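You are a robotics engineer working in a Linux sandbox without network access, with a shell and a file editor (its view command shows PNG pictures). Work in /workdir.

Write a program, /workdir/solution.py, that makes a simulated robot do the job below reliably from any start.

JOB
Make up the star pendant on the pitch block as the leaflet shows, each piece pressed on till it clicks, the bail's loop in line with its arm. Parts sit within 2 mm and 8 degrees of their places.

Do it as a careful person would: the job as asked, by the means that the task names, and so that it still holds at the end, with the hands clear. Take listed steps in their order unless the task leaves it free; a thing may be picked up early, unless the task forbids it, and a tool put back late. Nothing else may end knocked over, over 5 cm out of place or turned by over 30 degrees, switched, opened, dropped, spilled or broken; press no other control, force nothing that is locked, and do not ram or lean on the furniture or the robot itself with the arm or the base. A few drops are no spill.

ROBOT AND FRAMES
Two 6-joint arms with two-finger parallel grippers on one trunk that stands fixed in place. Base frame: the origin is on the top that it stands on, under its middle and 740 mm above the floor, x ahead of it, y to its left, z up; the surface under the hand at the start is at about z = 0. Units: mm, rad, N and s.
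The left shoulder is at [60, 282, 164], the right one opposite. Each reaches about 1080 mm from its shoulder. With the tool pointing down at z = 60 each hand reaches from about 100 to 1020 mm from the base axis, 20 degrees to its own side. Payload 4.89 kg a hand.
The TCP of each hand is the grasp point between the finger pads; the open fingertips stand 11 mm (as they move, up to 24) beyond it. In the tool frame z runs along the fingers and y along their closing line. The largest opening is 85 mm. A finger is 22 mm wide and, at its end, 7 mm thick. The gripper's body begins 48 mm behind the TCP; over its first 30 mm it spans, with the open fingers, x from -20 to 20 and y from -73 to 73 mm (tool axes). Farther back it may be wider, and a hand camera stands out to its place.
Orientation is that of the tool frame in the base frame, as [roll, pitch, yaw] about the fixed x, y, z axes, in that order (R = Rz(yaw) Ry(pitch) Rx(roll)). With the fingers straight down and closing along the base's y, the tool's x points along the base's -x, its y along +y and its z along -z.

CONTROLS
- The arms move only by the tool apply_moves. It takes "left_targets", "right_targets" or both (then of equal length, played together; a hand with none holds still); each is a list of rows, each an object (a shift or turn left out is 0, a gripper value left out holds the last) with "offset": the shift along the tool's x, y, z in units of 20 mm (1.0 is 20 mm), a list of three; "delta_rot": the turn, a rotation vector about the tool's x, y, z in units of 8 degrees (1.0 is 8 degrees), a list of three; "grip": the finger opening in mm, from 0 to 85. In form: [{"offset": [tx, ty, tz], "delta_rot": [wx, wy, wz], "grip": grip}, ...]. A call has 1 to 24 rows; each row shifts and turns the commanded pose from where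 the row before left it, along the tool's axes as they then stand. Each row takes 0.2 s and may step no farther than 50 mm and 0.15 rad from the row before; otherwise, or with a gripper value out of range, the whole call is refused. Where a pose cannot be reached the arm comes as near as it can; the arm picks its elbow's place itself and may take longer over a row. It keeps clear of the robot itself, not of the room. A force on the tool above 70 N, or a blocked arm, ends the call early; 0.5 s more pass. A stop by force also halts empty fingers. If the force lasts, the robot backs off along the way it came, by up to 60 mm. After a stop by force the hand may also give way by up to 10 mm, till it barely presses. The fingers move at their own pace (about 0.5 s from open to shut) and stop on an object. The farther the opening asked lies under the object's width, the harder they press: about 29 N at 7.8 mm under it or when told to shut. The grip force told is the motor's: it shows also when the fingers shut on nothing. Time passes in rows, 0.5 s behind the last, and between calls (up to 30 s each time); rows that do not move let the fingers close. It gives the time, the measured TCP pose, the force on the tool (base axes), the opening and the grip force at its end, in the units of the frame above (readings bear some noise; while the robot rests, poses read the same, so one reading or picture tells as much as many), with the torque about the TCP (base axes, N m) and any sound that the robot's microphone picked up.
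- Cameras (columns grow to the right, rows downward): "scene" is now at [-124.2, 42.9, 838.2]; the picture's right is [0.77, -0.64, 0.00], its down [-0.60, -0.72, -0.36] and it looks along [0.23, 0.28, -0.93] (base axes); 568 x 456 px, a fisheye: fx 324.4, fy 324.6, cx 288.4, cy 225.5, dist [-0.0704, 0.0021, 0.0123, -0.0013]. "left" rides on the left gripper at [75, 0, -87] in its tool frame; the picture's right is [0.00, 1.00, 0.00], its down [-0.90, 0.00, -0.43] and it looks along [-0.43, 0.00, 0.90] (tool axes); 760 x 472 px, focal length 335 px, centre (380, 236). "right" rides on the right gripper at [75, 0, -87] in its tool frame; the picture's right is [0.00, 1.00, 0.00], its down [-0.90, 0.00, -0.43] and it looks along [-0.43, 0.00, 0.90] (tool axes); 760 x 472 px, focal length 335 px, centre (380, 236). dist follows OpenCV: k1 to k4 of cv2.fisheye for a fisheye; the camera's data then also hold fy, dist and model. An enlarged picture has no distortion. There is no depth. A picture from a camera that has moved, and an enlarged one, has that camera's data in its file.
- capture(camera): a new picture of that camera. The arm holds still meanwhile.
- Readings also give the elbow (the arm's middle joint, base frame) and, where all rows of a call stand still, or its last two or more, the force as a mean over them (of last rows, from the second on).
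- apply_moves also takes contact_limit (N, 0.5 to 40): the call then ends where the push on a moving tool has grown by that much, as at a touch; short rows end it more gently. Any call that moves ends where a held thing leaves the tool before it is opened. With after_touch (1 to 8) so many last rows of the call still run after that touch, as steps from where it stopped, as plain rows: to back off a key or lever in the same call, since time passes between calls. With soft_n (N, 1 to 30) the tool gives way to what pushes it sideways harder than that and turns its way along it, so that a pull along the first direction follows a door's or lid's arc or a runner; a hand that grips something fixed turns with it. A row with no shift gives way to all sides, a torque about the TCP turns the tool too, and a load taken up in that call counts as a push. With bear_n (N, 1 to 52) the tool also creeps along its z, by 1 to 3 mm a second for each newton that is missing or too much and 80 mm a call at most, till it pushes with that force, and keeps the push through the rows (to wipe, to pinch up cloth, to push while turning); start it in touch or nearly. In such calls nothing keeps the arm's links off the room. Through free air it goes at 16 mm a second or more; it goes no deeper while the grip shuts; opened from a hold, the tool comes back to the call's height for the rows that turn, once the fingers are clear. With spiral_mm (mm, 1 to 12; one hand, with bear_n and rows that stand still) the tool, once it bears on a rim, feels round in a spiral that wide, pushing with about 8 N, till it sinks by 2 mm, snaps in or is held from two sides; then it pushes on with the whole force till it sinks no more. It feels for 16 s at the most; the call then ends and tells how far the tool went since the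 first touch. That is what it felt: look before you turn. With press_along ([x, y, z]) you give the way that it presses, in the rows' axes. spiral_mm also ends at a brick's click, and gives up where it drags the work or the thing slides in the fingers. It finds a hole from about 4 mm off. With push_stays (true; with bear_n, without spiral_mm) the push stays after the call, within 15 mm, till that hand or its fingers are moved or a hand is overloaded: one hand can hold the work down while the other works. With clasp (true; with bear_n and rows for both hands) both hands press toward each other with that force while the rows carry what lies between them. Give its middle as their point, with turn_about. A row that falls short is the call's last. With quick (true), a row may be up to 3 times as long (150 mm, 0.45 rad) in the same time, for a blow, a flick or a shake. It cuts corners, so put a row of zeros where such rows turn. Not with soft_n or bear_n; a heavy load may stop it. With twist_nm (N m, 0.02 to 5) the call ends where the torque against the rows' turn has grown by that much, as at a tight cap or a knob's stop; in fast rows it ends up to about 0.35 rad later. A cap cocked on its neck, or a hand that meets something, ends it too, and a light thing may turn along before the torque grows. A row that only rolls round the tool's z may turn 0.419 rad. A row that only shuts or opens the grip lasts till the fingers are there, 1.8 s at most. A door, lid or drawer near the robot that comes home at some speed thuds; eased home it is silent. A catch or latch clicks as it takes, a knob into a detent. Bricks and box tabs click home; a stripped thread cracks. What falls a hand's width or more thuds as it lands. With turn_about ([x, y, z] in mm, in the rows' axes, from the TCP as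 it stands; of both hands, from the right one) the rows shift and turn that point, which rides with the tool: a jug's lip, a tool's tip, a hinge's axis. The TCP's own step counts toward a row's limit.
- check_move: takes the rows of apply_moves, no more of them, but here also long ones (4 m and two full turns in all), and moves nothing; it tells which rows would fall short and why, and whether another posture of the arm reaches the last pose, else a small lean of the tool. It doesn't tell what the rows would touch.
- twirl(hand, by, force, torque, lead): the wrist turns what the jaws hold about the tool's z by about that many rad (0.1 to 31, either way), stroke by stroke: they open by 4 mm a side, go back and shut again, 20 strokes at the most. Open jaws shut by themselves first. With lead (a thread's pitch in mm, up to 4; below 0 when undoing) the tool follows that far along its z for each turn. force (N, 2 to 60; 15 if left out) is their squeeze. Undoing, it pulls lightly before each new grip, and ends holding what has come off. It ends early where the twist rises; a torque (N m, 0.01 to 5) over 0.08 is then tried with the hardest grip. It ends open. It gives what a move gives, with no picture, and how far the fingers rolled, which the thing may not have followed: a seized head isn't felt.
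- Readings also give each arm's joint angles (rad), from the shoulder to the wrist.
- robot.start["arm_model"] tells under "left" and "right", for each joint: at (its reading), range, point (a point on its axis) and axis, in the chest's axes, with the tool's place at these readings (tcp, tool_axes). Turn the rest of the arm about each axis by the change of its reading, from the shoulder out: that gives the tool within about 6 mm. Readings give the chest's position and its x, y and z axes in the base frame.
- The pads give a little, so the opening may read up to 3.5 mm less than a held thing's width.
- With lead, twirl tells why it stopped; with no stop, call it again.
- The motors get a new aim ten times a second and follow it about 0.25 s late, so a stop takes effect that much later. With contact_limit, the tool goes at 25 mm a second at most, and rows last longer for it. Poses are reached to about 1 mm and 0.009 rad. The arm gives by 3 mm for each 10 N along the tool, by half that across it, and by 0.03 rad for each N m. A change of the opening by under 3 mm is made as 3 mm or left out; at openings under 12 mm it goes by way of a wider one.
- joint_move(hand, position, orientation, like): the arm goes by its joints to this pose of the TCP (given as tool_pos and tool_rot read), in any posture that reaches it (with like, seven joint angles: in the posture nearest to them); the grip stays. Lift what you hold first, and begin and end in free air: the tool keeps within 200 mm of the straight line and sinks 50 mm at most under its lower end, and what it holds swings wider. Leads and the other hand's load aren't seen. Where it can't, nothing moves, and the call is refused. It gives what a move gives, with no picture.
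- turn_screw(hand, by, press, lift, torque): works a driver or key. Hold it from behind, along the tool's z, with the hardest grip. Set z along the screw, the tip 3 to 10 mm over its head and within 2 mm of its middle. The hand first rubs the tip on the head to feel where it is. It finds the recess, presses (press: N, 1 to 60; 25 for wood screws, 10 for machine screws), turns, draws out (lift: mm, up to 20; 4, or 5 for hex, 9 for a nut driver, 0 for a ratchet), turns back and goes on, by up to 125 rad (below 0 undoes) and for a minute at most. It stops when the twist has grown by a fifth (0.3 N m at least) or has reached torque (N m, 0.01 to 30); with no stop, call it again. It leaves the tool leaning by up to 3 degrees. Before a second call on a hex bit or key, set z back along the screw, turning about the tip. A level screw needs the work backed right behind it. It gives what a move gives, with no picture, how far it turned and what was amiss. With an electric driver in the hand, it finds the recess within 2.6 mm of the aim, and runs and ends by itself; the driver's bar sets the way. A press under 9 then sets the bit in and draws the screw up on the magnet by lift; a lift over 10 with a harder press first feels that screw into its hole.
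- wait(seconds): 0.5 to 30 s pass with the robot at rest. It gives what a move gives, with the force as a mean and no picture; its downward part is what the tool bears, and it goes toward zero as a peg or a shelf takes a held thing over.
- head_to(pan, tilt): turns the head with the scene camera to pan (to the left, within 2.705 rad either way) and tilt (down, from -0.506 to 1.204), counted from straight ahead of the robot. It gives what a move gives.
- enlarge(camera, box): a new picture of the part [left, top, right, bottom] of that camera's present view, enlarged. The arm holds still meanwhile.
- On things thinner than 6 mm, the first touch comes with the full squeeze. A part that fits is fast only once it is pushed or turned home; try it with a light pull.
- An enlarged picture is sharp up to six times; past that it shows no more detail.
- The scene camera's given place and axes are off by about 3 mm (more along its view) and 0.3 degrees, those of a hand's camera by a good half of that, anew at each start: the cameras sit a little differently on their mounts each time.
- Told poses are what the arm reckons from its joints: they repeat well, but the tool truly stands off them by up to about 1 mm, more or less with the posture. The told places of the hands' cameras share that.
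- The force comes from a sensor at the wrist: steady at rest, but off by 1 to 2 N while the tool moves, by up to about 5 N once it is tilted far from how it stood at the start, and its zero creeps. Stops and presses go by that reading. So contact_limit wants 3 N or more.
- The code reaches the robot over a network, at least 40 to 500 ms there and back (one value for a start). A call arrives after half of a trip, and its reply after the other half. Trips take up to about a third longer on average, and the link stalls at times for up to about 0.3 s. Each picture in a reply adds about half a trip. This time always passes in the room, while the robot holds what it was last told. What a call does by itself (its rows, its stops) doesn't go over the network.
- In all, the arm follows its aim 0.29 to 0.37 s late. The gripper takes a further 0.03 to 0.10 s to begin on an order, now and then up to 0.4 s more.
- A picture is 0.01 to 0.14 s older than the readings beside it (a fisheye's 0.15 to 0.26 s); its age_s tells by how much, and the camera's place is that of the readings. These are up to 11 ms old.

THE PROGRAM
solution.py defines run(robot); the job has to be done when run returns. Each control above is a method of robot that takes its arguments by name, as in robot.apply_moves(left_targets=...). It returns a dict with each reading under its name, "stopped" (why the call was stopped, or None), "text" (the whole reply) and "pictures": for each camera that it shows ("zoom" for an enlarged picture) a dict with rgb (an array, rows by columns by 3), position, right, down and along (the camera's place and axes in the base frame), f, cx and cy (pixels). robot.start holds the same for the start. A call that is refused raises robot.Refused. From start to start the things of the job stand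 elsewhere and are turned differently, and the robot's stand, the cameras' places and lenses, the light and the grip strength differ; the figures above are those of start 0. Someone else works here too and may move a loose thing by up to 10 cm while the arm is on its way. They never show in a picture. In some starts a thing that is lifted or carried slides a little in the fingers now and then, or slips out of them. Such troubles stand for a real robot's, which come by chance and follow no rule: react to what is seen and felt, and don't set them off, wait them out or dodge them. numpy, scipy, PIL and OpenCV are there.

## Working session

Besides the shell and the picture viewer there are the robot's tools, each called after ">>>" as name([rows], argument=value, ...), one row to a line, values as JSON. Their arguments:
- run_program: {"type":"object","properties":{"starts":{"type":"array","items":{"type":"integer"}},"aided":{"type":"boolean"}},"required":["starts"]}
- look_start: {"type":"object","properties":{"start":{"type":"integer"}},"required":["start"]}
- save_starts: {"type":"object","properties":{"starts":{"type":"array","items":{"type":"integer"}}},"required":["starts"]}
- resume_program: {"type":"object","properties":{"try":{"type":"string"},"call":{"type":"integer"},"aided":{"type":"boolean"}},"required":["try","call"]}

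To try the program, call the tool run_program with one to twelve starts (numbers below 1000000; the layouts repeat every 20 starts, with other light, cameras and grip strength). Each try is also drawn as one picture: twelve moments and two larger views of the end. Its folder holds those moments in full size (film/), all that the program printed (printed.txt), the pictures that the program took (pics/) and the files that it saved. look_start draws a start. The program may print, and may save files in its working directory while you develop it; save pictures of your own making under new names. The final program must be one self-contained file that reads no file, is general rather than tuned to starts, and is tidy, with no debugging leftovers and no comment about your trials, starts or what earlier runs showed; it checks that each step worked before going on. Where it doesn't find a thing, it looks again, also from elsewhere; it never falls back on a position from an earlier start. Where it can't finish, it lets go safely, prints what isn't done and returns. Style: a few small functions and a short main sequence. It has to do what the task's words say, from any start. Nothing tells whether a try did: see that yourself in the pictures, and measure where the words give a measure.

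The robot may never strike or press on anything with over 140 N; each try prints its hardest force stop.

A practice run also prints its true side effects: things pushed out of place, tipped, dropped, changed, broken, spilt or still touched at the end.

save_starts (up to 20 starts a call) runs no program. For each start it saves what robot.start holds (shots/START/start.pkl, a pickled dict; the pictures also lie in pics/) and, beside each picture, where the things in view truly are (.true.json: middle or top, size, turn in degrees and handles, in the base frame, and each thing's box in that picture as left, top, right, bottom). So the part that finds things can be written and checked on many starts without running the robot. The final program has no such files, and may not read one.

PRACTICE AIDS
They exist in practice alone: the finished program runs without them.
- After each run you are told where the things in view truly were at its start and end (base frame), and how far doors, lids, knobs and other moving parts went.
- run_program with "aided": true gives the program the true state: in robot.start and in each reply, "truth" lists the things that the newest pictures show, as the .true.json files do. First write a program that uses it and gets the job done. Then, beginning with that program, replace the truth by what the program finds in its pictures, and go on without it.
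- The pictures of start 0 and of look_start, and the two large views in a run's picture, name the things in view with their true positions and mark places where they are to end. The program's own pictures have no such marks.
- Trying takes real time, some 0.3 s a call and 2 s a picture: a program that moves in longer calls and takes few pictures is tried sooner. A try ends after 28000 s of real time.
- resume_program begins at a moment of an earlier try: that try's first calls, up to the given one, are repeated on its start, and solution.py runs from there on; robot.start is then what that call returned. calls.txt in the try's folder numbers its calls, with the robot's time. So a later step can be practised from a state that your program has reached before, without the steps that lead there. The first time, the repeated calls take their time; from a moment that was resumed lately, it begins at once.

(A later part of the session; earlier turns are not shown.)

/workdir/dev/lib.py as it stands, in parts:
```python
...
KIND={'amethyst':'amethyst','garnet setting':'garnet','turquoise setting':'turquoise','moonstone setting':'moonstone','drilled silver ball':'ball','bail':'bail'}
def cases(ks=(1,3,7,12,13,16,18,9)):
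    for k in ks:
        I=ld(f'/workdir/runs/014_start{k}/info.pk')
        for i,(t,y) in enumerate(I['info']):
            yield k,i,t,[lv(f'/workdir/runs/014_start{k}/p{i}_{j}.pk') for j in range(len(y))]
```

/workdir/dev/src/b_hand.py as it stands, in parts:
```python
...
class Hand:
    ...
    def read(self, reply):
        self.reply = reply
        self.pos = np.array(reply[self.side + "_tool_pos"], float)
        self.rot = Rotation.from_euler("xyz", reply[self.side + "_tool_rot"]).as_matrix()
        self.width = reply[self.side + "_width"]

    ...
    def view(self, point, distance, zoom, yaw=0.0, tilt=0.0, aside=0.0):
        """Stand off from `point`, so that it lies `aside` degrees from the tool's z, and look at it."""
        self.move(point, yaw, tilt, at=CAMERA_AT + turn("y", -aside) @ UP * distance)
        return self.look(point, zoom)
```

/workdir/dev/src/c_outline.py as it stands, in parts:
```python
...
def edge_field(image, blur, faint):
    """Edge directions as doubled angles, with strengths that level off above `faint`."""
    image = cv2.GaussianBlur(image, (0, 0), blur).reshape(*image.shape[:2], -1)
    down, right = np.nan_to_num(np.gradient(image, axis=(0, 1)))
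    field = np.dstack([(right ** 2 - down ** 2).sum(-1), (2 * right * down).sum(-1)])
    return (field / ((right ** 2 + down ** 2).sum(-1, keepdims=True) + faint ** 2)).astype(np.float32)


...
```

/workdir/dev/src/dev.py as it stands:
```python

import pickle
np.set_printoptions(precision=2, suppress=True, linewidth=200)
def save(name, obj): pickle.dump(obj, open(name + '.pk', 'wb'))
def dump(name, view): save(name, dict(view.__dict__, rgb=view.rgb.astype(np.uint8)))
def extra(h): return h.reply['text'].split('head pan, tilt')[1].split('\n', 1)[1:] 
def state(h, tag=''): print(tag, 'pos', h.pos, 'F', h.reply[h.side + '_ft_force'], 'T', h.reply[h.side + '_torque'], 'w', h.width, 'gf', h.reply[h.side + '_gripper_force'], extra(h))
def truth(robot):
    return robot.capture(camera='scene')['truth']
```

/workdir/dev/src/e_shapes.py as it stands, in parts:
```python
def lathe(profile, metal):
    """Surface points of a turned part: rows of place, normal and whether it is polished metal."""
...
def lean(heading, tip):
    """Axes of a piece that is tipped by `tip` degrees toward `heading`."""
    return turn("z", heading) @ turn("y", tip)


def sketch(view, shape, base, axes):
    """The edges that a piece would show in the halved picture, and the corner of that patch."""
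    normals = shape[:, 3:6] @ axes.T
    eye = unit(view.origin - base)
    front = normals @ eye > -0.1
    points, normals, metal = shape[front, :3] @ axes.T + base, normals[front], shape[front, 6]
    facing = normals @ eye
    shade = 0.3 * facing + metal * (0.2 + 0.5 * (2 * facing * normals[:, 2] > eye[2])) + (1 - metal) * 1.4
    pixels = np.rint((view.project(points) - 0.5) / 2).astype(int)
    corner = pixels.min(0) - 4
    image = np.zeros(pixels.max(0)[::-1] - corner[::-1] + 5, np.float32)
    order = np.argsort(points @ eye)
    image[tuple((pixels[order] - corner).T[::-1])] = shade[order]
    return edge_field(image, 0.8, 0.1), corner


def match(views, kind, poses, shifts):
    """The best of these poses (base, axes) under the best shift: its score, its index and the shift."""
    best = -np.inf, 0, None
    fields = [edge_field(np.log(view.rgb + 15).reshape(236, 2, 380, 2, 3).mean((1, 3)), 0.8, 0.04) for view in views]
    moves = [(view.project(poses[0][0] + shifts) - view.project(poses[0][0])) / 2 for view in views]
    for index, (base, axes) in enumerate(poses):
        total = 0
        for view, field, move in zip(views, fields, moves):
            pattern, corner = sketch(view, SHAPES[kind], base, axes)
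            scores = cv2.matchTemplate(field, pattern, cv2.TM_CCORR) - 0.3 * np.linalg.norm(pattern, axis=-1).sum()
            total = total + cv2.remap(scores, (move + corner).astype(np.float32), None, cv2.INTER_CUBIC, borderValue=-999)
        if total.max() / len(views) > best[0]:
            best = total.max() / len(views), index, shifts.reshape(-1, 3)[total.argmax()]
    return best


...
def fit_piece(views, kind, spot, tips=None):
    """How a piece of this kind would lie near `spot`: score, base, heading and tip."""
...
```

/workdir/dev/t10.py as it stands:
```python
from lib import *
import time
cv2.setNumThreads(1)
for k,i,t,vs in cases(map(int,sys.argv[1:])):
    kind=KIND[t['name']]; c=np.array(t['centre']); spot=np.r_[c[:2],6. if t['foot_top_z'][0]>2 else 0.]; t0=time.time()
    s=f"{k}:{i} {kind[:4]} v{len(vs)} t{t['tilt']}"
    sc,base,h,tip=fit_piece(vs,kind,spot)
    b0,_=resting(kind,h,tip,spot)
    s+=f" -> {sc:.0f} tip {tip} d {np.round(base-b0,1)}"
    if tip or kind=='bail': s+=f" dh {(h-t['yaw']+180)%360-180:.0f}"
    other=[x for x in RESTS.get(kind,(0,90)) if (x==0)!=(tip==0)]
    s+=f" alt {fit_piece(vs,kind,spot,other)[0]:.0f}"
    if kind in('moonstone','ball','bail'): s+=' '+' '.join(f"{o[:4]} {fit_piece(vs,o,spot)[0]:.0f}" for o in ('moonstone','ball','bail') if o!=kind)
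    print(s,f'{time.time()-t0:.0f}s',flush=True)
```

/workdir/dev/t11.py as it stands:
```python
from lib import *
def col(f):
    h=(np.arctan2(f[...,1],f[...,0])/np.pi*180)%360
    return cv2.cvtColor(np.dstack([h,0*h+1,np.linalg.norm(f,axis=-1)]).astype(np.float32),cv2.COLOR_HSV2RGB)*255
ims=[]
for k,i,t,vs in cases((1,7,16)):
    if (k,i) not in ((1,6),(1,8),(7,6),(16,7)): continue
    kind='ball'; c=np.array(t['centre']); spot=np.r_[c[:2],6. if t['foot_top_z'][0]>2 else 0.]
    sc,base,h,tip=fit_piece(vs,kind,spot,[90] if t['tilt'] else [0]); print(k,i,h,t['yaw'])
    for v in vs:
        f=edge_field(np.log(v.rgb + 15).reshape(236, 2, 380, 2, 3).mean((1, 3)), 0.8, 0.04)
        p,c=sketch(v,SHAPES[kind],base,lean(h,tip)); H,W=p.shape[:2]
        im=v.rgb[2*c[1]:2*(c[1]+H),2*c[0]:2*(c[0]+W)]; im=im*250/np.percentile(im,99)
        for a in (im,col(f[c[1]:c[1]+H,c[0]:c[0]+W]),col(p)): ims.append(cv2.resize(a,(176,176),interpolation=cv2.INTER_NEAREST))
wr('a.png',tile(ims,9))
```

View /workdir/pics/a.png

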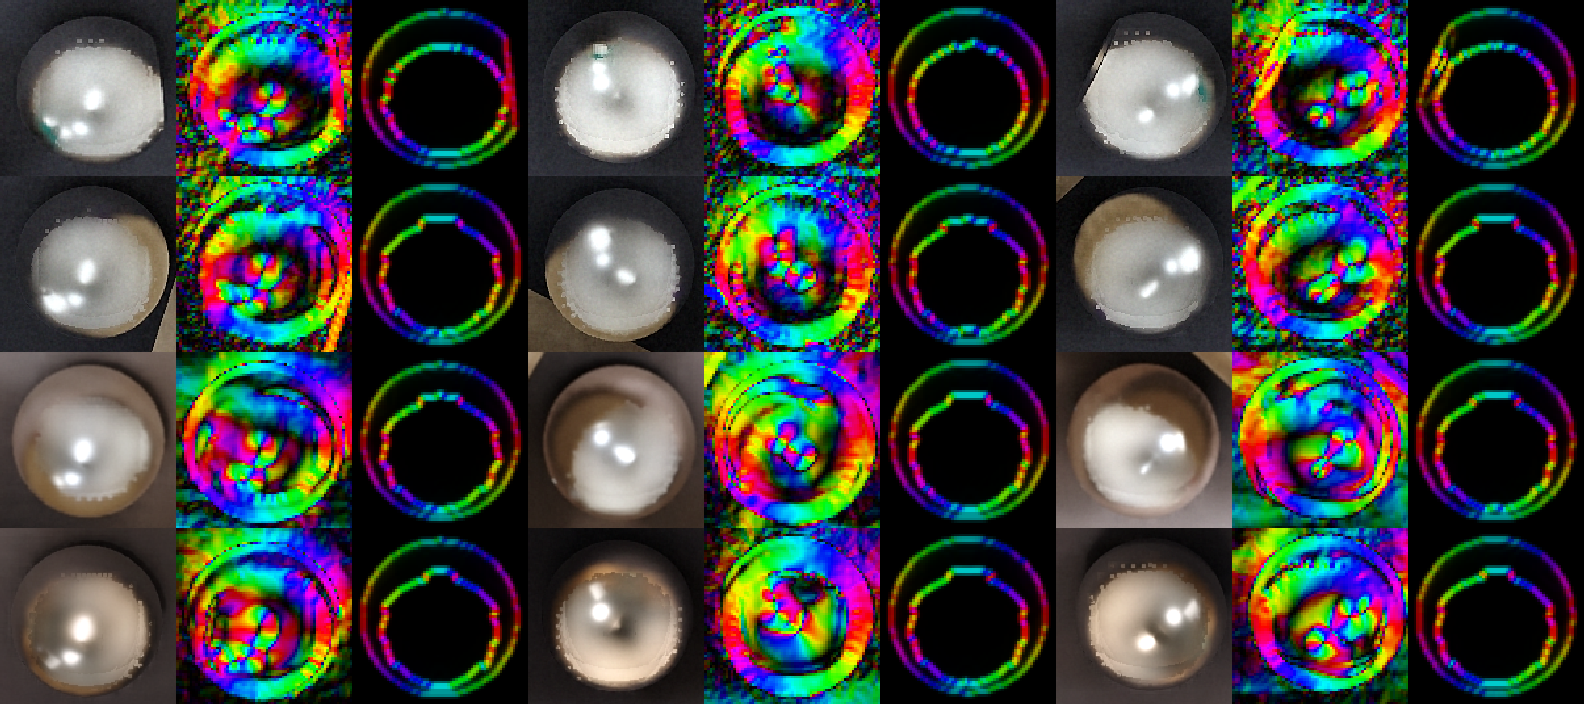

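```bash
cd /workdir/dev; python - <<'E'
s=open('src/e_shapes.py').read()
s=s.replace('''    facing = normals @ eye
    shade = 0.3 * facing + metal * (0.2 + 0.5 * (2 * facing * normals[:, 2] > eye[2])) + (1 - metal) * 1.4
''','''    shade = 2 - metal + 0.7 * (normals @ eye)
''')
s=s.replace("return edge_field(image, 0.8, 0.1), corner","return sharp_edges(image, 0.7, 0.06), corner")
s=s.replace("edge_field(np.log(view.rgb + 15).reshape(236, 2, 380, 2, 3).mean((1, 3)), 0.8, 0.04)","cv2.resize(sharp_edges(np.log(view.rgb + 15), BL, FA), (380, 236), interpolation=cv2.INTER_AREA)")
s=s.replace("- 0.3 * np.linalg","- PEN * np.linalg")
s=s.replace('''def sketch(''','''BL, FA, PEN = 1.1, 0.008, 0.12
def sharp_edges(image, blur, faint):
    """Directions of the sharp edges, as doubled angles; faint ones count nearly as much as strong ones."""
    detail = cv2.GaussianBlur(image, (0, 0), blur) - cv2.GaussianBlur(image, (0, 0), 2.5 * blur)
    down, right = np.nan_to_num(np.gradient(detail.reshape(*image.shape[:2], -1), axis=(0, 1)))
    field = np.dstack([(right ** 2 - down ** 2).sum(-1), (2 * right * down).sum(-1)])
    strongest = ndimage.maximum_filter((right ** 2 + down ** 2).sum(-1), 7)
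    return field / (strongest + faint ** 2)[..., None]


def sketch(''')
open('src/e_shapes.py','w').write(s)
s=open('t11.py').read()
s=s.replace("edge_field(np.log(v.rgb + 15).reshape(236, 2, 380, 2, 3).mean((1, 3)), 0.8, 0.04)","cv2.resize(sharp_edges(np.log(v.rgb + 15), BL, FA), (380, 236), interpolation=cv2.INTER_AREA)")
open('t11.py','w').write(s)
E
python t11.py; (OMP_NUM_THREADS=1 python t10.py 1 16 > /tmp/o1 & OMP_NUM_THREADS=1 python t10.py 7 3 > /tmp/o2; wait); cat /tmp/o1 /tmp/o2 | grep -v -e garn -e turq
```

```text
1 6 202.5 111.0
1 8 0 158.0
7 6 0 -155.0
16 7 0 113.0
1:0 amet v3 t0 -> 42 tip 0 d [-0.7 -0.3 -0.6] alt -17 4s
1:5 moon v3 t90 -> 27 tip 90 d [ 0.7  0.8 -0.3] dh -1 alt -29 ball -4 bail -21 8s
1:6 ball v3 t85 -> 7 tip 90 d [ 0.7 -0.2 -1.2] dh 86 alt 2 moon -28 bail -20 8s
1:7 ball v3 t0 -> 13 tip 0 d [ 0.1 -0.4 -1.2] alt 16 moon -23 bail -18 10s
1:8 ball v3 t0 -> 10 tip 0 d [-0.1 -0.5 -0.8] alt 10 moon -24 bail -19 10s
1:9 ball v3 t0 -> 14 tip 0 d [-0.1 -0.3 -0.5] alt 14 moon -27 bail -22 10s
1:10 bail v3 t101 -> 25 tip 101 d [ 0.1 -1.5 -0.8] dh -0 alt -21 moon 2 ball 12 7s
16:0 amet v3 t180 -> 65 tip 180 d [ 0.  -0.3 -0.3] dh 164 alt 8 2s
16:5 moon v3 t90 -> 18 tip 90 d [ 0.1 -0.1 -0.8] dh -90 alt -21 ball -4 bail -36 7s
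16:6 ball v3 t0 -> 21 tip 0 d [ 0.  -0.6 -1.1] alt 22 moon -12 bail -18 10s
16:7 ball v3 t0 -> 16 tip 60 d [-0.3 -0.2 -1.6] dh -146 alt 16 moon -7 bail -22 7s
16:8 ball v3 t0 -> 20 tip 0 d [ 0.  -0.7 -1.1] alt 20 moon -14 bail -20 10s
16:9 ball v2 t0 -> 24 tip 0 d [-0.6 -0.8 -1.7] alt 22 moon -5 bail -13 7s
16:10 bail v3 t101 -> 33 tip 101 d [-1.  -1.3 -1.1] dh 48 alt -24 moon 3 ball 8 7s
7:0 amet v3 t0 -> 82 tip 0 d [-0.9 -0.7 -2.3] alt -13 4s
7:4 moon v3 t90 -> 43 tip 90 d [-2.1 -1.8 -1.8] dh 49 alt -24 ball 5 bail -22 7s
7:5 ball v2 t0 -> 23 tip 0 d [-0.8 -0.5 -2.1] alt 12 moon -15 bail 0 7s
7:6 ball v3 t0 -> 40 tip 0 d [-0.9 -0.8 -2. ] alt 15 moon -3 bail -9 10s
7:7 ball v3 t0 -> 34 tip 0 d [-0.8 -0.3 -1.6] alt 28 moon 0 bail -16 10s
7:8 bail v3 t101 -> 65 tip 101 d [-0.3 -0.8 -1.9] dh 0 alt -15 moon 17 ball 21 7s
7:10 ball v1 t85 -> 34 tip 90 d [-1.9 -0.3 -0.4] dh -82 alt 24 moon 3 bail -8 3s
3:0 amet v3 t0 -> 51 tip 0 d [ 1.4 -0.7 -0.6] alt -8 4s
3:4 moon v3 t90 -> 19 tip 90 d [ 0.4 -1.8 -0.8] dh -0 alt -24 ball -6 bail -24 8s
3:5 ball v3 t0 -> 15 tip 0 d [ 1.3 -0.6 -0.7] alt 16 moon -20 bail -22 10s
3:6 ball v3 t0 -> 18 tip 0 d [ 1.2 -0.5 -1.1] alt 19 moon -18 bail -21 10s
3:7 bail v3 t0 -> 23 tip 0 d [ 1.2 -0.7 -1. ] dh -180 alt -32 moon -23 ball -8 8s
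3:9 ball v3 t0 -> 20 tip 0 d [ 1.4 -0.7 -1. ] alt 17 moon -22 bail -22 10s
3:10 ball v3 t0 -> 12 tip 0 d [ 0.9 -0.4 -1.2] alt 10 moon -25 bail -18 10s
```

View /workdir/pics/a.png

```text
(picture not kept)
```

```bash
cd /workdir/dev; cat > t12.py <<'E'
from lib import *
import lib
cv2.setNumThreads(1)
C=[]
for k,i,t,vs in cases((7,12,13,18)):
    kind=KIND[t['name']]; c=np.array(t['centre']); spot=np.r_[c[:2],6. if t['foot_top_z'][0]>2 else 0.]
    if kind=='turquoise' or len(vs)<2: continue
    sc,base,h,tip=fit_piece(vs,kind,spot,[t['tilt']])
    C.append((kind,base,lean(h,tip),vs,[cv2.resize(sharp_edges(np.log(v.rgb + 15), 1.1,.008), (380, 236), interpolation=cv2.INTER_AREA) for v in vs]))
def total(kind,shape):
    s=[]
    for kd,base,axes,vs,fs in C:
        if kd!=kind: continue
        for v,f in zip(vs,fs):
            p,c=sketch(v,shape,base,axes); H,W=p.shape[:2]
            s.append(cv2.matchTemplate(f[max(c[1]-5,0):c[1]+H+5,c[0]-5:c[0]+W+5],p,cv2.TM_CCORR).max()-.12*np.linalg.norm(p,axis=-1).sum())
    return np.mean(s)
def lp(R,r,z):
    ring = lathe(arc(r, r, 0, -180, 180, R), 1); return ring[:, [2, 1, 0, 5, 4, 3, 6]] + np.float32([0, 0, z, 0, 0, 0, 0])
M={'ball':([5.],lambda r:lathe(BORE + arc(r, r, 4, -55), 1)),
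'garnet':([6,8,5.2,4.2],lambda R,H,r,h:np.vstack([cup(R,H,r), lathe(arc(r,h,H), 0)])),
'moonstone':([5,8,4.25,4.25],lambda R,H,r,h:np.vstack([cup(R,H,r), lathe(arc(r,h,H), 0)])),
'amethyst':([10.3,11,6,.9],lambda R,H,h,c:lathe([(0, 0), (R-c, 0), (R, c)] + arc(R,h,H), 0)),
'bail':([4.2,7.5,4.7,1.5,12.6],lambda R,H,a,b,z:np.vstack([cup(R,H),lp(a,b,z)]))}
for kind,(x,f) in M.items():
    x=np.array(x,float); best=total(kind,f(*x)); s0=best
    for step in (.3,.15,.07,.07):
        for j in range(len(x)):
            for sg in (1,-1):
                while True:
                    y=x.copy(); y[j]+=sg*step; s=total(kind,f(*y))
                    if s>best: best,x=s,y
                    else: break
    print(kind,x,round(s0,1),round(best,1),flush=True)
E
OMP_NUM_THREADS=1 python t12.py
```

```text
ball [4.92] 22.0 28.1
garnet [6.   7.48 5.2  4.72] 64.2 76.8
moonstone [4.92 7.85 4.32 4.25] 44.9 52.6
amethyst [10.3  10.17  6.15  0.82] 40.2 59.8
bail [ 4.12  7.72  4.7   1.35 12.6 ] 49.0 56.0
```

```bash
cd /workdir/dev; ls; cat build.sh; cat src/a_head.py src/b_hand.py src/c_outline.py
```

```text
an.py
ba.py
ba2.py
ba3.py
base.py
build.sh
dims.py
e1.py
e2.py
e3.py
e4.py
e5.py
e6.py
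e7.py
e8.py
e9.py
lib.py
show.py
src
t1.py
t10.py
t11.py
t12.py
t2.py
t3.py
t4.py
t5.py
t6.py
t7.py
t8.py
t9.py
#!/bin/bash
cd /workdir/dev; cat src/[a-y]_*.py src/dev.py "$@" > ../solution.py; python -m py_compile ../solution.py
import cv2
import numpy as np
from scipy import ndimage, optimize
from scipy.spatial.transform import Rotation


def turn(axis, degrees):
    return Rotation.from_euler(axis, degrees, degrees=True).as_matrix()


def unit(v):
    return v / np.linalg.norm(v, axis=-1, keepdims=True)


def attitude(yaw, tilt=0.0):
    """Tool axes: fingers down, then leant so that the camera rises, then turned about the vertical."""
    return turn("z", yaw) @ turn("y", tilt) @ np.diag([-1.0, 1.0, -1.0])


UP = np.array([0.0, 0.0, 1.0])
CAMERA_AT = np.array([75.0, 0.0, -87.0])
CAMERA_AXES = turn("y", -25.5) @ turn("z", 90)


class Unfinished(Exception):
    pass


def fingertip(width):
    """How far the fingertips stand beyond the TCP at this opening."""
    return np.sqrt(57.5 ** 2 - (width / 2 - 5.7) ** 2) - 33.0


class View:
    """A picture of a hand camera, with the corrected camera pose."""

    def __init__(self, picture, hand):
        self.rgb = picture["rgb"].astype(np.float32)
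        self.f, self.centre = picture["f"], np.array([picture["cx"], picture["cy"]]) - 0.5
        axes = np.column_stack([picture["right"], picture["down"], picture["along"]])
        self.told_axes = Rotation.from_matrix(axes).as_matrix()
        self.told_origin = np.array(picture["position"], float)
        self.correct(hand.mount)

    def correct(self, mount):
        self.origin = self.told_origin + self.told_axes @ mount[:3]
        self.axes = self.told_axes @ Rotation.from_rotvec(mount[3:], degrees=True).as_matrix()

    def project(self, points):
        q = (points - self.origin) @ self.axes
        return self.centre + self.f * q[..., :2] / q[..., 2:]

    def lift(self, pixels, z):
        """The points at height z that these pixels show."""
        flat = (pixels - self.centre) / self.f
        rays = flat @ self.axes[:, :2].T + self.axes[:, 2]
        return self.origin + rays * ((z - self.origin[2]) / rays[..., 2])[..., None]

    def sample(self, image, points):
        pixels = self.project(points).astype(np.float32)
        return cv2.remap(image, pixels, None, cv2.INTER_LINEAR, borderValue=(np.nan,) * 3)


class Hand:
    def __init__(self, robot, side):
        self.robot, self.side = robot, side
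        self.yaw = self.tilt = 0.0
        self.mount = np.zeros(6)
        self.read(robot.start)

    def read(self, reply):
        self.reply = reply
        self.pos = np.array(reply[self.side + "_tool_pos"], float)
        self.rot = Rotation.from_euler("xyz", reply[self.side + "_tool_rot"]).as_matrix()
        self.width = reply[self.side + "_width"]

    def play(self, rows, **options):
        """Run rows; returns why they were stopped, if they were."""
        for first in range(0, len(rows), 24):
            self.read(self.robot.apply_moves(**{self.side + "_targets": rows[first:first + 24]}, **options))
            if self.reply["stopped"]:
                return self.reply["stopped"]

    def rows_to(self, point, yaw, tilt, at, step):
        """Rows that bring the tool point `at` straight to `point`."""
        start = self.pos + self.rot @ at
        swing = np.hypot(yaw - self.yaw, tilt - self.tilt)
        count = int(max(np.linalg.norm(point - start) / step, swing / 7.5)) + 1
        rows, pos, rot = [], self.pos, self.rot
        for s in np.arange(1, count + 1) / count:
            new_rot = attitude(self.yaw + s * (yaw - self.yaw), self.tilt + s * (tilt - self.tilt))
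            new_pos = start + s * (point - start) - new_rot @ at
            spin = Rotation.from_matrix(rot.T @ new_rot).as_rotvec(degrees=True)
            rows.append({"offset": list(rot.T @ (new_pos - pos) / 20), "delta_rot": list(spin / 8)})
            pos, rot = new_pos, new_rot
        return rows

    def move(self, point, yaw=None, tilt=None, at=(0, 0, 0), step=40.0, **options):
        yaw, tilt = self.yaw if yaw is None else yaw, self.tilt if tilt is None else tilt
        rows = self.rows_to(np.asarray(point, float), yaw, tilt, np.asarray(at, float), step)
        self.yaw, self.tilt = yaw, tilt
        return self.play(rows + [{}], **options)

    def settle(self, point, at=(0, 0, 0)):
        """Correct the arm's lag until the tool point stands within a fifth of a millimetre."""
        for _ in range(4):
            if np.linalg.norm(self.pos + self.rot @ at - point) < 0.2:
                break
            self.move(point, at=at)

    def grip(self, width):
        self.play([{"grip": float(width)}, {}])

    def look(self, point, zoom):
        """An enlarged picture centred on `point`, as far as the camera's field allows."""
        q = CAMERA_AXES.T @ (self.rot.T @ (point - self.pos) - CAMERA_AT)
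        size = np.array([760, 472])
        half = size / 2 / zoom
        centre = np.clip(size / 2 + 335 * q[:2] / q[2], half, size - half)
        box = [int(round(v)) for v in (*(centre - half), *(centre + half))]
        return View(self.robot.enlarge(camera=self.side, box=box)["pictures"]["zoom"], self)

    def view(self, point, distance, zoom, yaw=0.0, tilt=0.0, aside=0.0):
        """Stand off from `point`, so that it lies `aside` degrees from the tool's z, and look at it."""
        self.move(point, yaw, tilt, at=CAMERA_AT + turn("y", -aside) @ UP * distance)
        return self.look(point, zoom)

def star_outline(inset, ends):
    """Points and outward normals of the recess (inset 0) or the star; y runs toward the bail."""
    points, normals = [], []
    for angle, waist, end in zip((0, 90, 180, 270), (46, 46, 61.5, 46), ends):
        along = np.arange(17.5, end, 1.0)
        half = 4.65 + 11.8 * (np.maximum(waist - along, 0) / (waist - 16.45)) ** 2.2
        for side in (1, -1):
            normal = unit(np.column_stack([side + 0 * half, -np.gradient(half), 0 * half]))
            point = np.column_stack([side * half, along, 0 * half]) - inset * normal
            points.append(point @ turn("z", angle).T)
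            normals.append(normal @ turn("z", angle).T)
    return np.vstack(points), np.vstack(normals)


def rectangle(half_x, half_y):
    """Points and outward normals round a rectangle."""
    points, normals = [], []
    for angle, (reach, half) in zip((0, 90, 180, 270), [(half_x, half_y), (half_y, half_x)] * 2):
        along = np.arange(-half, half, 1.5)
        points.append(np.column_stack([reach + 0 * along, along, 0 * along]) @ turn("z", angle).T)
        normals.append(np.tile(turn("z", angle)[:, 0], (len(along), 1)))
    return np.vstack(points), np.vstack(normals)


RECESS = star_outline(0.0, (70, 60, 72, 60))
STAR = star_outline(0.45, (59, 45, 61, 45))
FELT = rectangle(89, 69)
PITCH = tuple(map(np.vstack, zip(RECESS, rectangle(63, 74))))
LEAFLET_FOOT = tuple(part[:280] for part in rectangle(0, 210))


def placed(pose, points):
    """Points of a flat thing with pose (x, y, z, yaw), in the base frame."""
    return np.asarray(points, float) @ turn("z", pose[3]).T + pose[:3]


def edge_field(image, blur, faint):
    """Edge directions as doubled angles, with strengths that level off above `faint`."""
    image = cv2.GaussianBlur(image, (0, 0), blur).reshape(*image.shape[:2], -1)
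    down, right = np.nan_to_num(np.gradient(image, axis=(0, 1)))
    field = np.dstack([(right ** 2 - down ** 2).sum(-1), (2 * right * down).sum(-1)])
    return (field / ((right ** 2 + down ** 2).sum(-1, keepdims=True) + faint ** 2)).astype(np.float32)


def plan_grid(view, z, reach, step):
    """A level grid round the middle of the view; x grows with the column and y with the row."""
    steps = np.arange(-reach, reach, step)
    return view.lift(np.array([380, 236]), z) + np.dstack([*np.meshgrid(steps, steps), np.zeros((len(steps),) * 2)])


def search_outline(view, outline, z, yaws=range(-180, 180, 3), faint=0.06, avoid=None):
    """The pose in which an outline best meets the edges anywhere in a picture, and how well."""
    grid = plan_grid(view, z, 450, 1.8)
    field = edge_field(np.log(view.sample(view.rgb, grid) + 20), 0.8, faint)
    if avoid is not None:
        field[np.linalg.norm(grid - avoid[:3], axis=-1) < 85] = 0
    half = int(np.linalg.norm(outline[0], axis=1).max() / 1.8) + 1
    best = None, -1
    for yaw in yaws:
        points, normals = (part @ turn("z", yaw).T for part in outline)
        columns, rows = np.rint(points[:, :2].T / 1.8 + half).astype(int)
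        angle = 2 * np.arctan2(normals[:, 1], normals[:, 0])
        pattern = np.zeros((2 * half + 1, 2 * half + 1, 2), np.float32)
        np.add.at(pattern, (rows, columns), np.column_stack([np.cos(angle), np.sin(angle)]) / len(angle))
        _, score, _, (column, row) = cv2.minMaxLoc(cv2.matchTemplate(field, pattern, cv2.TM_CCORR))
        if score > best[1]:
            best = np.r_[grid[row + half, column + half], yaw], score
    return best


def outline_in(view, outline, pose, depth):
    """The outline as the view sees it: the far walls of a recess show their foot."""
    points, normals = placed(pose, outline[0]), outline[1] @ turn("z", pose[3]).T
    points[((view.origin - points) * normals).sum(1) < 0, 2] -= depth
    return points, normals


def edges_in(view, image, points, normals, reach):
    """For each point, the pixel of the steepest fall along its normal, and whether there is one."""
    steps = np.arange(-reach - 0.3, reach + 0.31, 0.04)
    tracks = points[:, None] + normals[:, None] * steps[:, None]
    fall = -ndimage.gaussian_filter1d(view.sample(image, tracks), 3, axis=1, order=1, mode="nearest")
    seen = np.isfinite(fall).all(1)
    fall = np.nan_to_num(fall)
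    seen &= fall.max(1) > 0.25 * np.percentile(fall.max(1), 80)
    return view.project(tracks[np.arange(len(points)), fall.argmax(1)]), seen


def fit_outline(views, channel, outline, pose, depth=0.0, hand=None, reaches=(4.0, 1.5, 0.6)):
    """Fit a flat outline's pose and, if a hand is given, the mount of its camera.

    Returns the pose and the share of the outline's points that were found in their place."""
    images = [channel(view.rgb) for view in views]
    guess = np.r_[pose, hand.mount] if hand else np.array(pose, float)
    prior = np.array([0, 0, 0 if hand else 3.0, 0, .05, .05, .05, .5, .5, .5])[:len(guess)]

    def misses(x):
        found = []
        for view, (pixels, seen) in zip(views, edges):
            if hand:
                view.correct(x[4:])
            points, normals = outline_in(view, outline, x, depth)
            found.append(((view.lift(pixels, points[:, 2]) - points) * normals).sum(1)[seen])
        return np.concatenate(found)

    x = guess
    for reach in reaches:
        edges = [edges_in(view, image, *outline_in(view, outline, x, depth), reach) for view, image in zip(views, images)]
        x = optimize.least_squares(lambda x: np.r_[misses(x), prior * (x - guess)], x, loss="cauchy", f_scale=reach / 4).x
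    share = (abs(misses(x)) < 0.35).sum() / len(views) / len(outline[0])
    if hand:
        hand.mount = x[4:]
    return x[:4], share


def brightness(rgb):
    return np.sqrt(rgb[..., 1] + rgb[..., 2])


def darkness(rgb):
    return -np.sqrt(rgb[..., 0])


def calibrate(hand, block):
    """Measure the camera's mount and the block's pose from several views of the empty recess."""
    views = [hand.view(block[:3], distance, distance / 130, yaw, tilt, aside) for yaw, tilt, distance, aside in
             ((0, 15, 230, 15), (80, 0, 190, 15), (0, -15, 200, 15), (-80, 0, 190, 15), (0, 0, 170, 0), (0, 0, 170, 25))]
    block, _ = fit_outline(views[:1], brightness, RECESS, block, 1.5)
    return fit_outline(views, brightness, RECESS, block, 1.5, hand)
```

```bash
cd /workdir/dev; cat src/d_room.py src/e_shapes.py src/dev.py lib.py
```

```text
def gripper_gap(obstacles, point, yaw, tilt, at, width, opening):
    """How far the hand stays from the obstacles when its point `at` is at `point` (below 0: it hits)."""
    tip, half = fingertip(opening), opening / 2
    boxes = np.array([[-11, 11, width / 2, half + 7.5, tip - 19, tip], [-12, 12, -99, half + 13, -27, tip - 19],
                      [-20, 20, -99, max(62, half + 35), -80, -20], [-50, 50, -99, 50, -300, -80],
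                      [40, 100, -99, 45, -115, -70]])
    inside = (obstacles - point) @ attitude(yaw, tilt) + at
    inside[:, 1] = abs(inside[:, 1])
    return np.maximum(boxes[:, ::2] - inside[:, None], inside[:, None] - boxes[:, 1::2]).max(-1).min()


def rim(pose, half_x, half_y, z):
    return placed([*pose[:2], z, pose[3]], rectangle(half_x, half_y)[0])


def disc(centre, radius, z):
    angles = np.arange(0, 2 * np.pi, 1.5 / radius)
    return np.column_stack([centre[0] + radius * np.cos(angles), centre[1] + radius * np.sin(angles), z + 0 * angles])


def leaflet_faces(foot):
    along, up = (part.ravel() for part in np.meshgrid(np.arange(-216, 217, 12), np.arange(0, 266, 12)))
    return placed(foot, np.vstack([np.column_stack([96 + side * 96 * (1 - up / 265), along, up]) for side in (-1, 1)]))


def tray_parts(tray):
    pins = [(x, y, 4) for x in (-63, -21, 21, 63) for y in (-42, 0, 42)]
    return np.vstack([rim(tray, 89 + d, 69 + d, 13) for d in (0, 3, 6)] + [placed(tray, pins)])


def viewpoints(obstacles, point, count):
    """Yaws, well apart, from which the camera can come close and see the point unhidden."""
    at = CAMERA_AT + turn("y", -25) @ UP * 175
    yaws = np.arange(-120, 181, 15)
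    worth = []
    for yaw in yaws:
        ray = attitude(yaw) @ unit(CAMERA_AT - at)
        along = (obstacles - point) @ ray
        hidden = np.linalg.norm(obstacles - point - np.maximum(along, 0)[:, None] * ray, axis=1)[along > 0].min()
        worth.append(min(hidden, 8) - abs(yaw - 30) / 200 - 99 * (gripper_gap(obstacles, point, yaw, 0, at, 0, 40) < 8))
    chosen = []
    for yaw in yaws[np.argsort(worth)[::-1][:(np.array(worth) > -9).sum()]]:
        if all(100 <= abs(yaw - other) <= 260 for other in chosen):
            chosen.append(yaw)
    return sorted(chosen[:count])


def lathe(profile, metal):
    """Surface points of a turned part: rows of place, normal and whether it is polished metal."""
    rows = []
    for a, b in zip(np.array(profile, float)[:-1], np.array(profile, float)[1:]):
        outward, upward = unit(b - a)[::-1] * [1, -1]
        for r, z in np.linspace(a, b, int(np.linalg.norm(b - a) / 0.12) + 1, endpoint=False):
            angles = np.linspace(0, 2 * np.pi, int(r * 50) + 1, endpoint=False)
            x, y = np.cos(angles), np.sin(angles)
            rows.append(np.column_stack([r * x, r * y, z + 0 * x, outward * x, outward * y, upward + 0 * x, metal + 0 * x]))
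    return np.vstack(rows).astype(np.float32)


def arc(radius, height, z, start=0, end=90, middle=0):
    angles = np.radians(np.linspace(start, end, 25))
    return list(zip(middle + radius * np.cos(angles), z + height * np.sin(angles)))


def cup(radius, height, top=0):
    return lathe(BORE + [(radius - 0.5, 0), (radius, 0.5), (radius, height - 0.4), (radius - 0.4, height), (top, height)], 1)


def loop():
    ring = lathe(arc(1.5, 1.5, 0, -180, 180, 4.7), 1)
    return ring[:, [2, 1, 0, 5, 4, 3, 6]] + np.float32([0, 0, 12.6, 0, 0, 0, 0])


BORE = [(0, 4), (1.15, 4), (1.15, 1), (2.15, 0)]
SETTING = np.vstack([cup(6, 8, 5.2), lathe(arc(5.2, 4.2, 8), 0)])
SHAPES = {
    "amethyst": lathe([(0, 0), (9.4, 0), (10.3, 0.9)] + arc(10.3, 6, 11), 0),
    "garnet": SETTING,
    "turquoise": SETTING,
    "moonstone": np.vstack([cup(5, 8, 4.25), lathe(arc(4.25, 4.25, 8), 0)]),
    "ball": lathe(BORE + arc(5, 5, 4, -53.1), 1),
    "bail": np.vstack([cup(4.2, 7.5), loop()]),
}
RESTS = {"amethyst": (0, 90, 180), "ball": (0, 60, 90, 120, 150, 180), "bail": (0, 101)}


def lean(heading, tip):
    """Axes of a piece that is tipped by `tip` degrees toward `heading`."""
    return turn("z", heading) @ turn("y", tip)


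BL, FA, PEN = 1.1, 0.008, 0.12
def sharp_edges(image, blur, faint):
    """Directions of the sharp edges, as doubled angles; faint ones count nearly as much as strong ones."""
    detail = cv2.GaussianBlur(image, (0, 0), blur) - cv2.GaussianBlur(image, (0, 0), 2.5 * blur)
    down, right = np.nan_to_num(np.gradient(detail.reshape(*image.shape[:2], -1), axis=(0, 1)))
    field = np.dstack([(right ** 2 - down ** 2).sum(-1), (2 * right * down).sum(-1)])
    strongest = ndimage.maximum_filter((right ** 2 + down ** 2).sum(-1), 7)
    return field / (strongest + faint ** 2)[..., None]


def sketch(view, shape, base, axes):
    """The edges that a piece would show in the halved picture, and the corner of that patch."""
    normals = shape[:, 3:6] @ axes.T
    eye = unit(view.origin - base)
    front = normals @ eye > -0.1
    points, normals, metal = shape[front, :3] @ axes.T + base, normals[front], shape[front, 6]
    shade = 2 - metal + 0.7 * (normals @ eye)
    pixels = np.rint((view.project(points) - 0.5) / 2).astype(int)
    corner = pixels.min(0) - 4
    image = np.zeros(pixels.max(0)[::-1] - corner[::-1] + 5, np.float32)
    order = np.argsort(points @ eye)
    image[tuple((pixels[order] - corner).T[::-1])] = shade[order]
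    return sharp_edges(image, 0.7, 0.06), corner


def match(views, kind, poses, shifts):
    """The best of these poses (base, axes) under the best shift: its score, its index and the shift."""
    best = -np.inf, 0, None
    fields = [cv2.resize(sharp_edges(np.log(view.rgb + 15), BL, FA), (380, 236), interpolation=cv2.INTER_AREA) for view in views]
    moves = [(view.project(poses[0][0] + shifts) - view.project(poses[0][0])) / 2 for view in views]
    for index, (base, axes) in enumerate(poses):
        total = 0
        for view, field, move in zip(views, fields, moves):
            pattern, corner = sketch(view, SHAPES[kind], base, axes)
            scores = cv2.matchTemplate(field, pattern, cv2.TM_CCORR) - PEN * np.linalg.norm(pattern, axis=-1).sum()
            total = total + cv2.remap(scores, (move + corner).astype(np.float32), None, cv2.INTER_CUBIC, borderValue=-999)
        if total.max() / len(views) > best[0]:
            best = total.max() / len(views), index, shifts.reshape(-1, 3)[total.argmax()]
    return best


def shifts_within(side, up, step):
    across, upward = np.arange(-side, side + 1e-6, step), np.arange(-up, up + 1e-6, step)
    return np.stack(np.meshgrid(across, across, upward), -1).reshape(len(across), -1, 3)


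def resting(kind, heading, tip, spot):
    """The pose of a piece that lies on the floor at `spot`."""
    axes = lean(heading, tip)
    points = SHAPES[kind][:, :3] @ axes.T
    return spot - [*(points.min(0) + points.max(0))[:2] / 2, points[:, 2].min()], axes


def fit_piece(views, kind, spot, tips=None):
    """How a piece of this kind would lie near `spot`: score, base, heading and tip."""
    rests = [(heading, tip) for tip in tips or RESTS.get(kind, (0, 90))
             for heading in (range(0, 360, 15) if 0 < tip < 180 else range(0, 180, 15) if kind == "bail" else [0])]
    _, index, shift = match(views, kind, [resting(kind, *rest, spot) for rest in rests], shifts_within(7, 1.5, 0.25))
    heading, tip = rests[index]
    headings = heading + np.arange(-9, 10, 1.5) if 0 < tip < 180 or kind == "bail" else [0]
    poses = [resting(kind, heading, tip, spot + shift) for heading in headings]
    score, index, shift = match(views, kind, poses, shifts_within(0.8, 0.8, 0.05))
    return score, poses[index][0] + shift, headings[index], tip



import pickle
np.set_printoptions(precision=2, suppress=True, linewidth=200)
def save(name, obj): pickle.dump(obj, open(name + '.pk', 'wb'))
def dump(name, view): save(name, dict(view.__dict__, rgb=view.rgb.astype(np.uint8)))
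def extra(h): return h.reply['text'].split('head pan, tilt')[1].split('\n', 1)[1:] 
def state(h, tag=''): print(tag, 'pos', h.pos, 'F', h.reply[h.side + '_ft_force'], 'T', h.reply[h.side + '_torque'], 'w', h.width, 'gf', h.reply[h.side + '_gripper_force'], extra(h))
def truth(robot):
    return robot.capture(camera='scene')['truth']
import glob, pickle, sys
src=''.join(open(f).read() for f in sorted(glob.glob('/workdir/dev/src/[a-y]_*.py')))
exec(compile(src,'src','exec'))
np.set_printoptions(precision=2, suppress=True, linewidth=200)
def ld(f): return pickle.load(open(f,'rb'))
def lv(f):
    v=View.__new__(View); v.__dict__.update(ld(f)); v.rgb=v.rgb.astype(np.float32); return v
def wr(name,im,s=1):
    im=np.nan_to_num(im)
    if im.ndim==2: im=np.dstack([im]*3)
    im=np.clip(im,0,255).astype(np.uint8)[:,:,::-1]
    if s!=1: im=cv2.resize(im,None,fx=s,fy=s,interpolation=cv2.INTER_CUBIC if s>1 else cv2.INTER_AREA)
    cv2.imwrite('/workdir/pics/'+name,im)
def tile(ims,cols):
    ims=[np.dstack([i]*3) if i.ndim==2 else i for i in ims]
    h=max(i.shape[0] for i in ims); w=max(i.shape[1] for i in ims); cols=min(cols,len(ims))
    W=np.zeros((h*((len(ims)+cols-1)//cols),w*cols,3),np.float32)
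    for k,i in enumerate(ims): W[(k//cols)*h:(k//cols)*h+i.shape[0],(k%cols)*w:(k%cols)*w+i.shape[1]]=np.nan_to_num(i)
    return W
def rundir(k): return glob.glob(f'/workdir/runs/00[456]_start{k}')[0]
def alltruth(k):
    out=[]
    for f in ('topz','top','midz','mid'):
        for t in ld(f'{rundir(k)}/{f}.pkl')['truth']:
            if not any(o['name']==t['name'] and np.linalg.norm(np.subtract(o['centre'],t['centre']))<3 for o in out): out.append(t)
    return out
class H0: mount=np.zeros(6)
def oldview(k,name):
    d=ld(f'{rundir(k)}/{name}.pkl'); return View(list(d['pictures'].values())[0],H0)
KIND={'amethyst':'amethyst','garnet setting':'garnet','turquoise setting':'turquoise','moonstone setting':'moonstone','drilled silver ball':'ball','bail':'bail'}
def cases(ks=(1,3,7,12,13,16,18,9)):
    for k in ks:
        I=ld(f'/workdir/runs/014_start{k}/info.pk')
        for i,(t,y) in enumerate(I['info']):
            yield k,i,t,[lv(f'/workdir/runs/014_start{k}/p{i}_{j}.pk') for j in range(len(y))]
```

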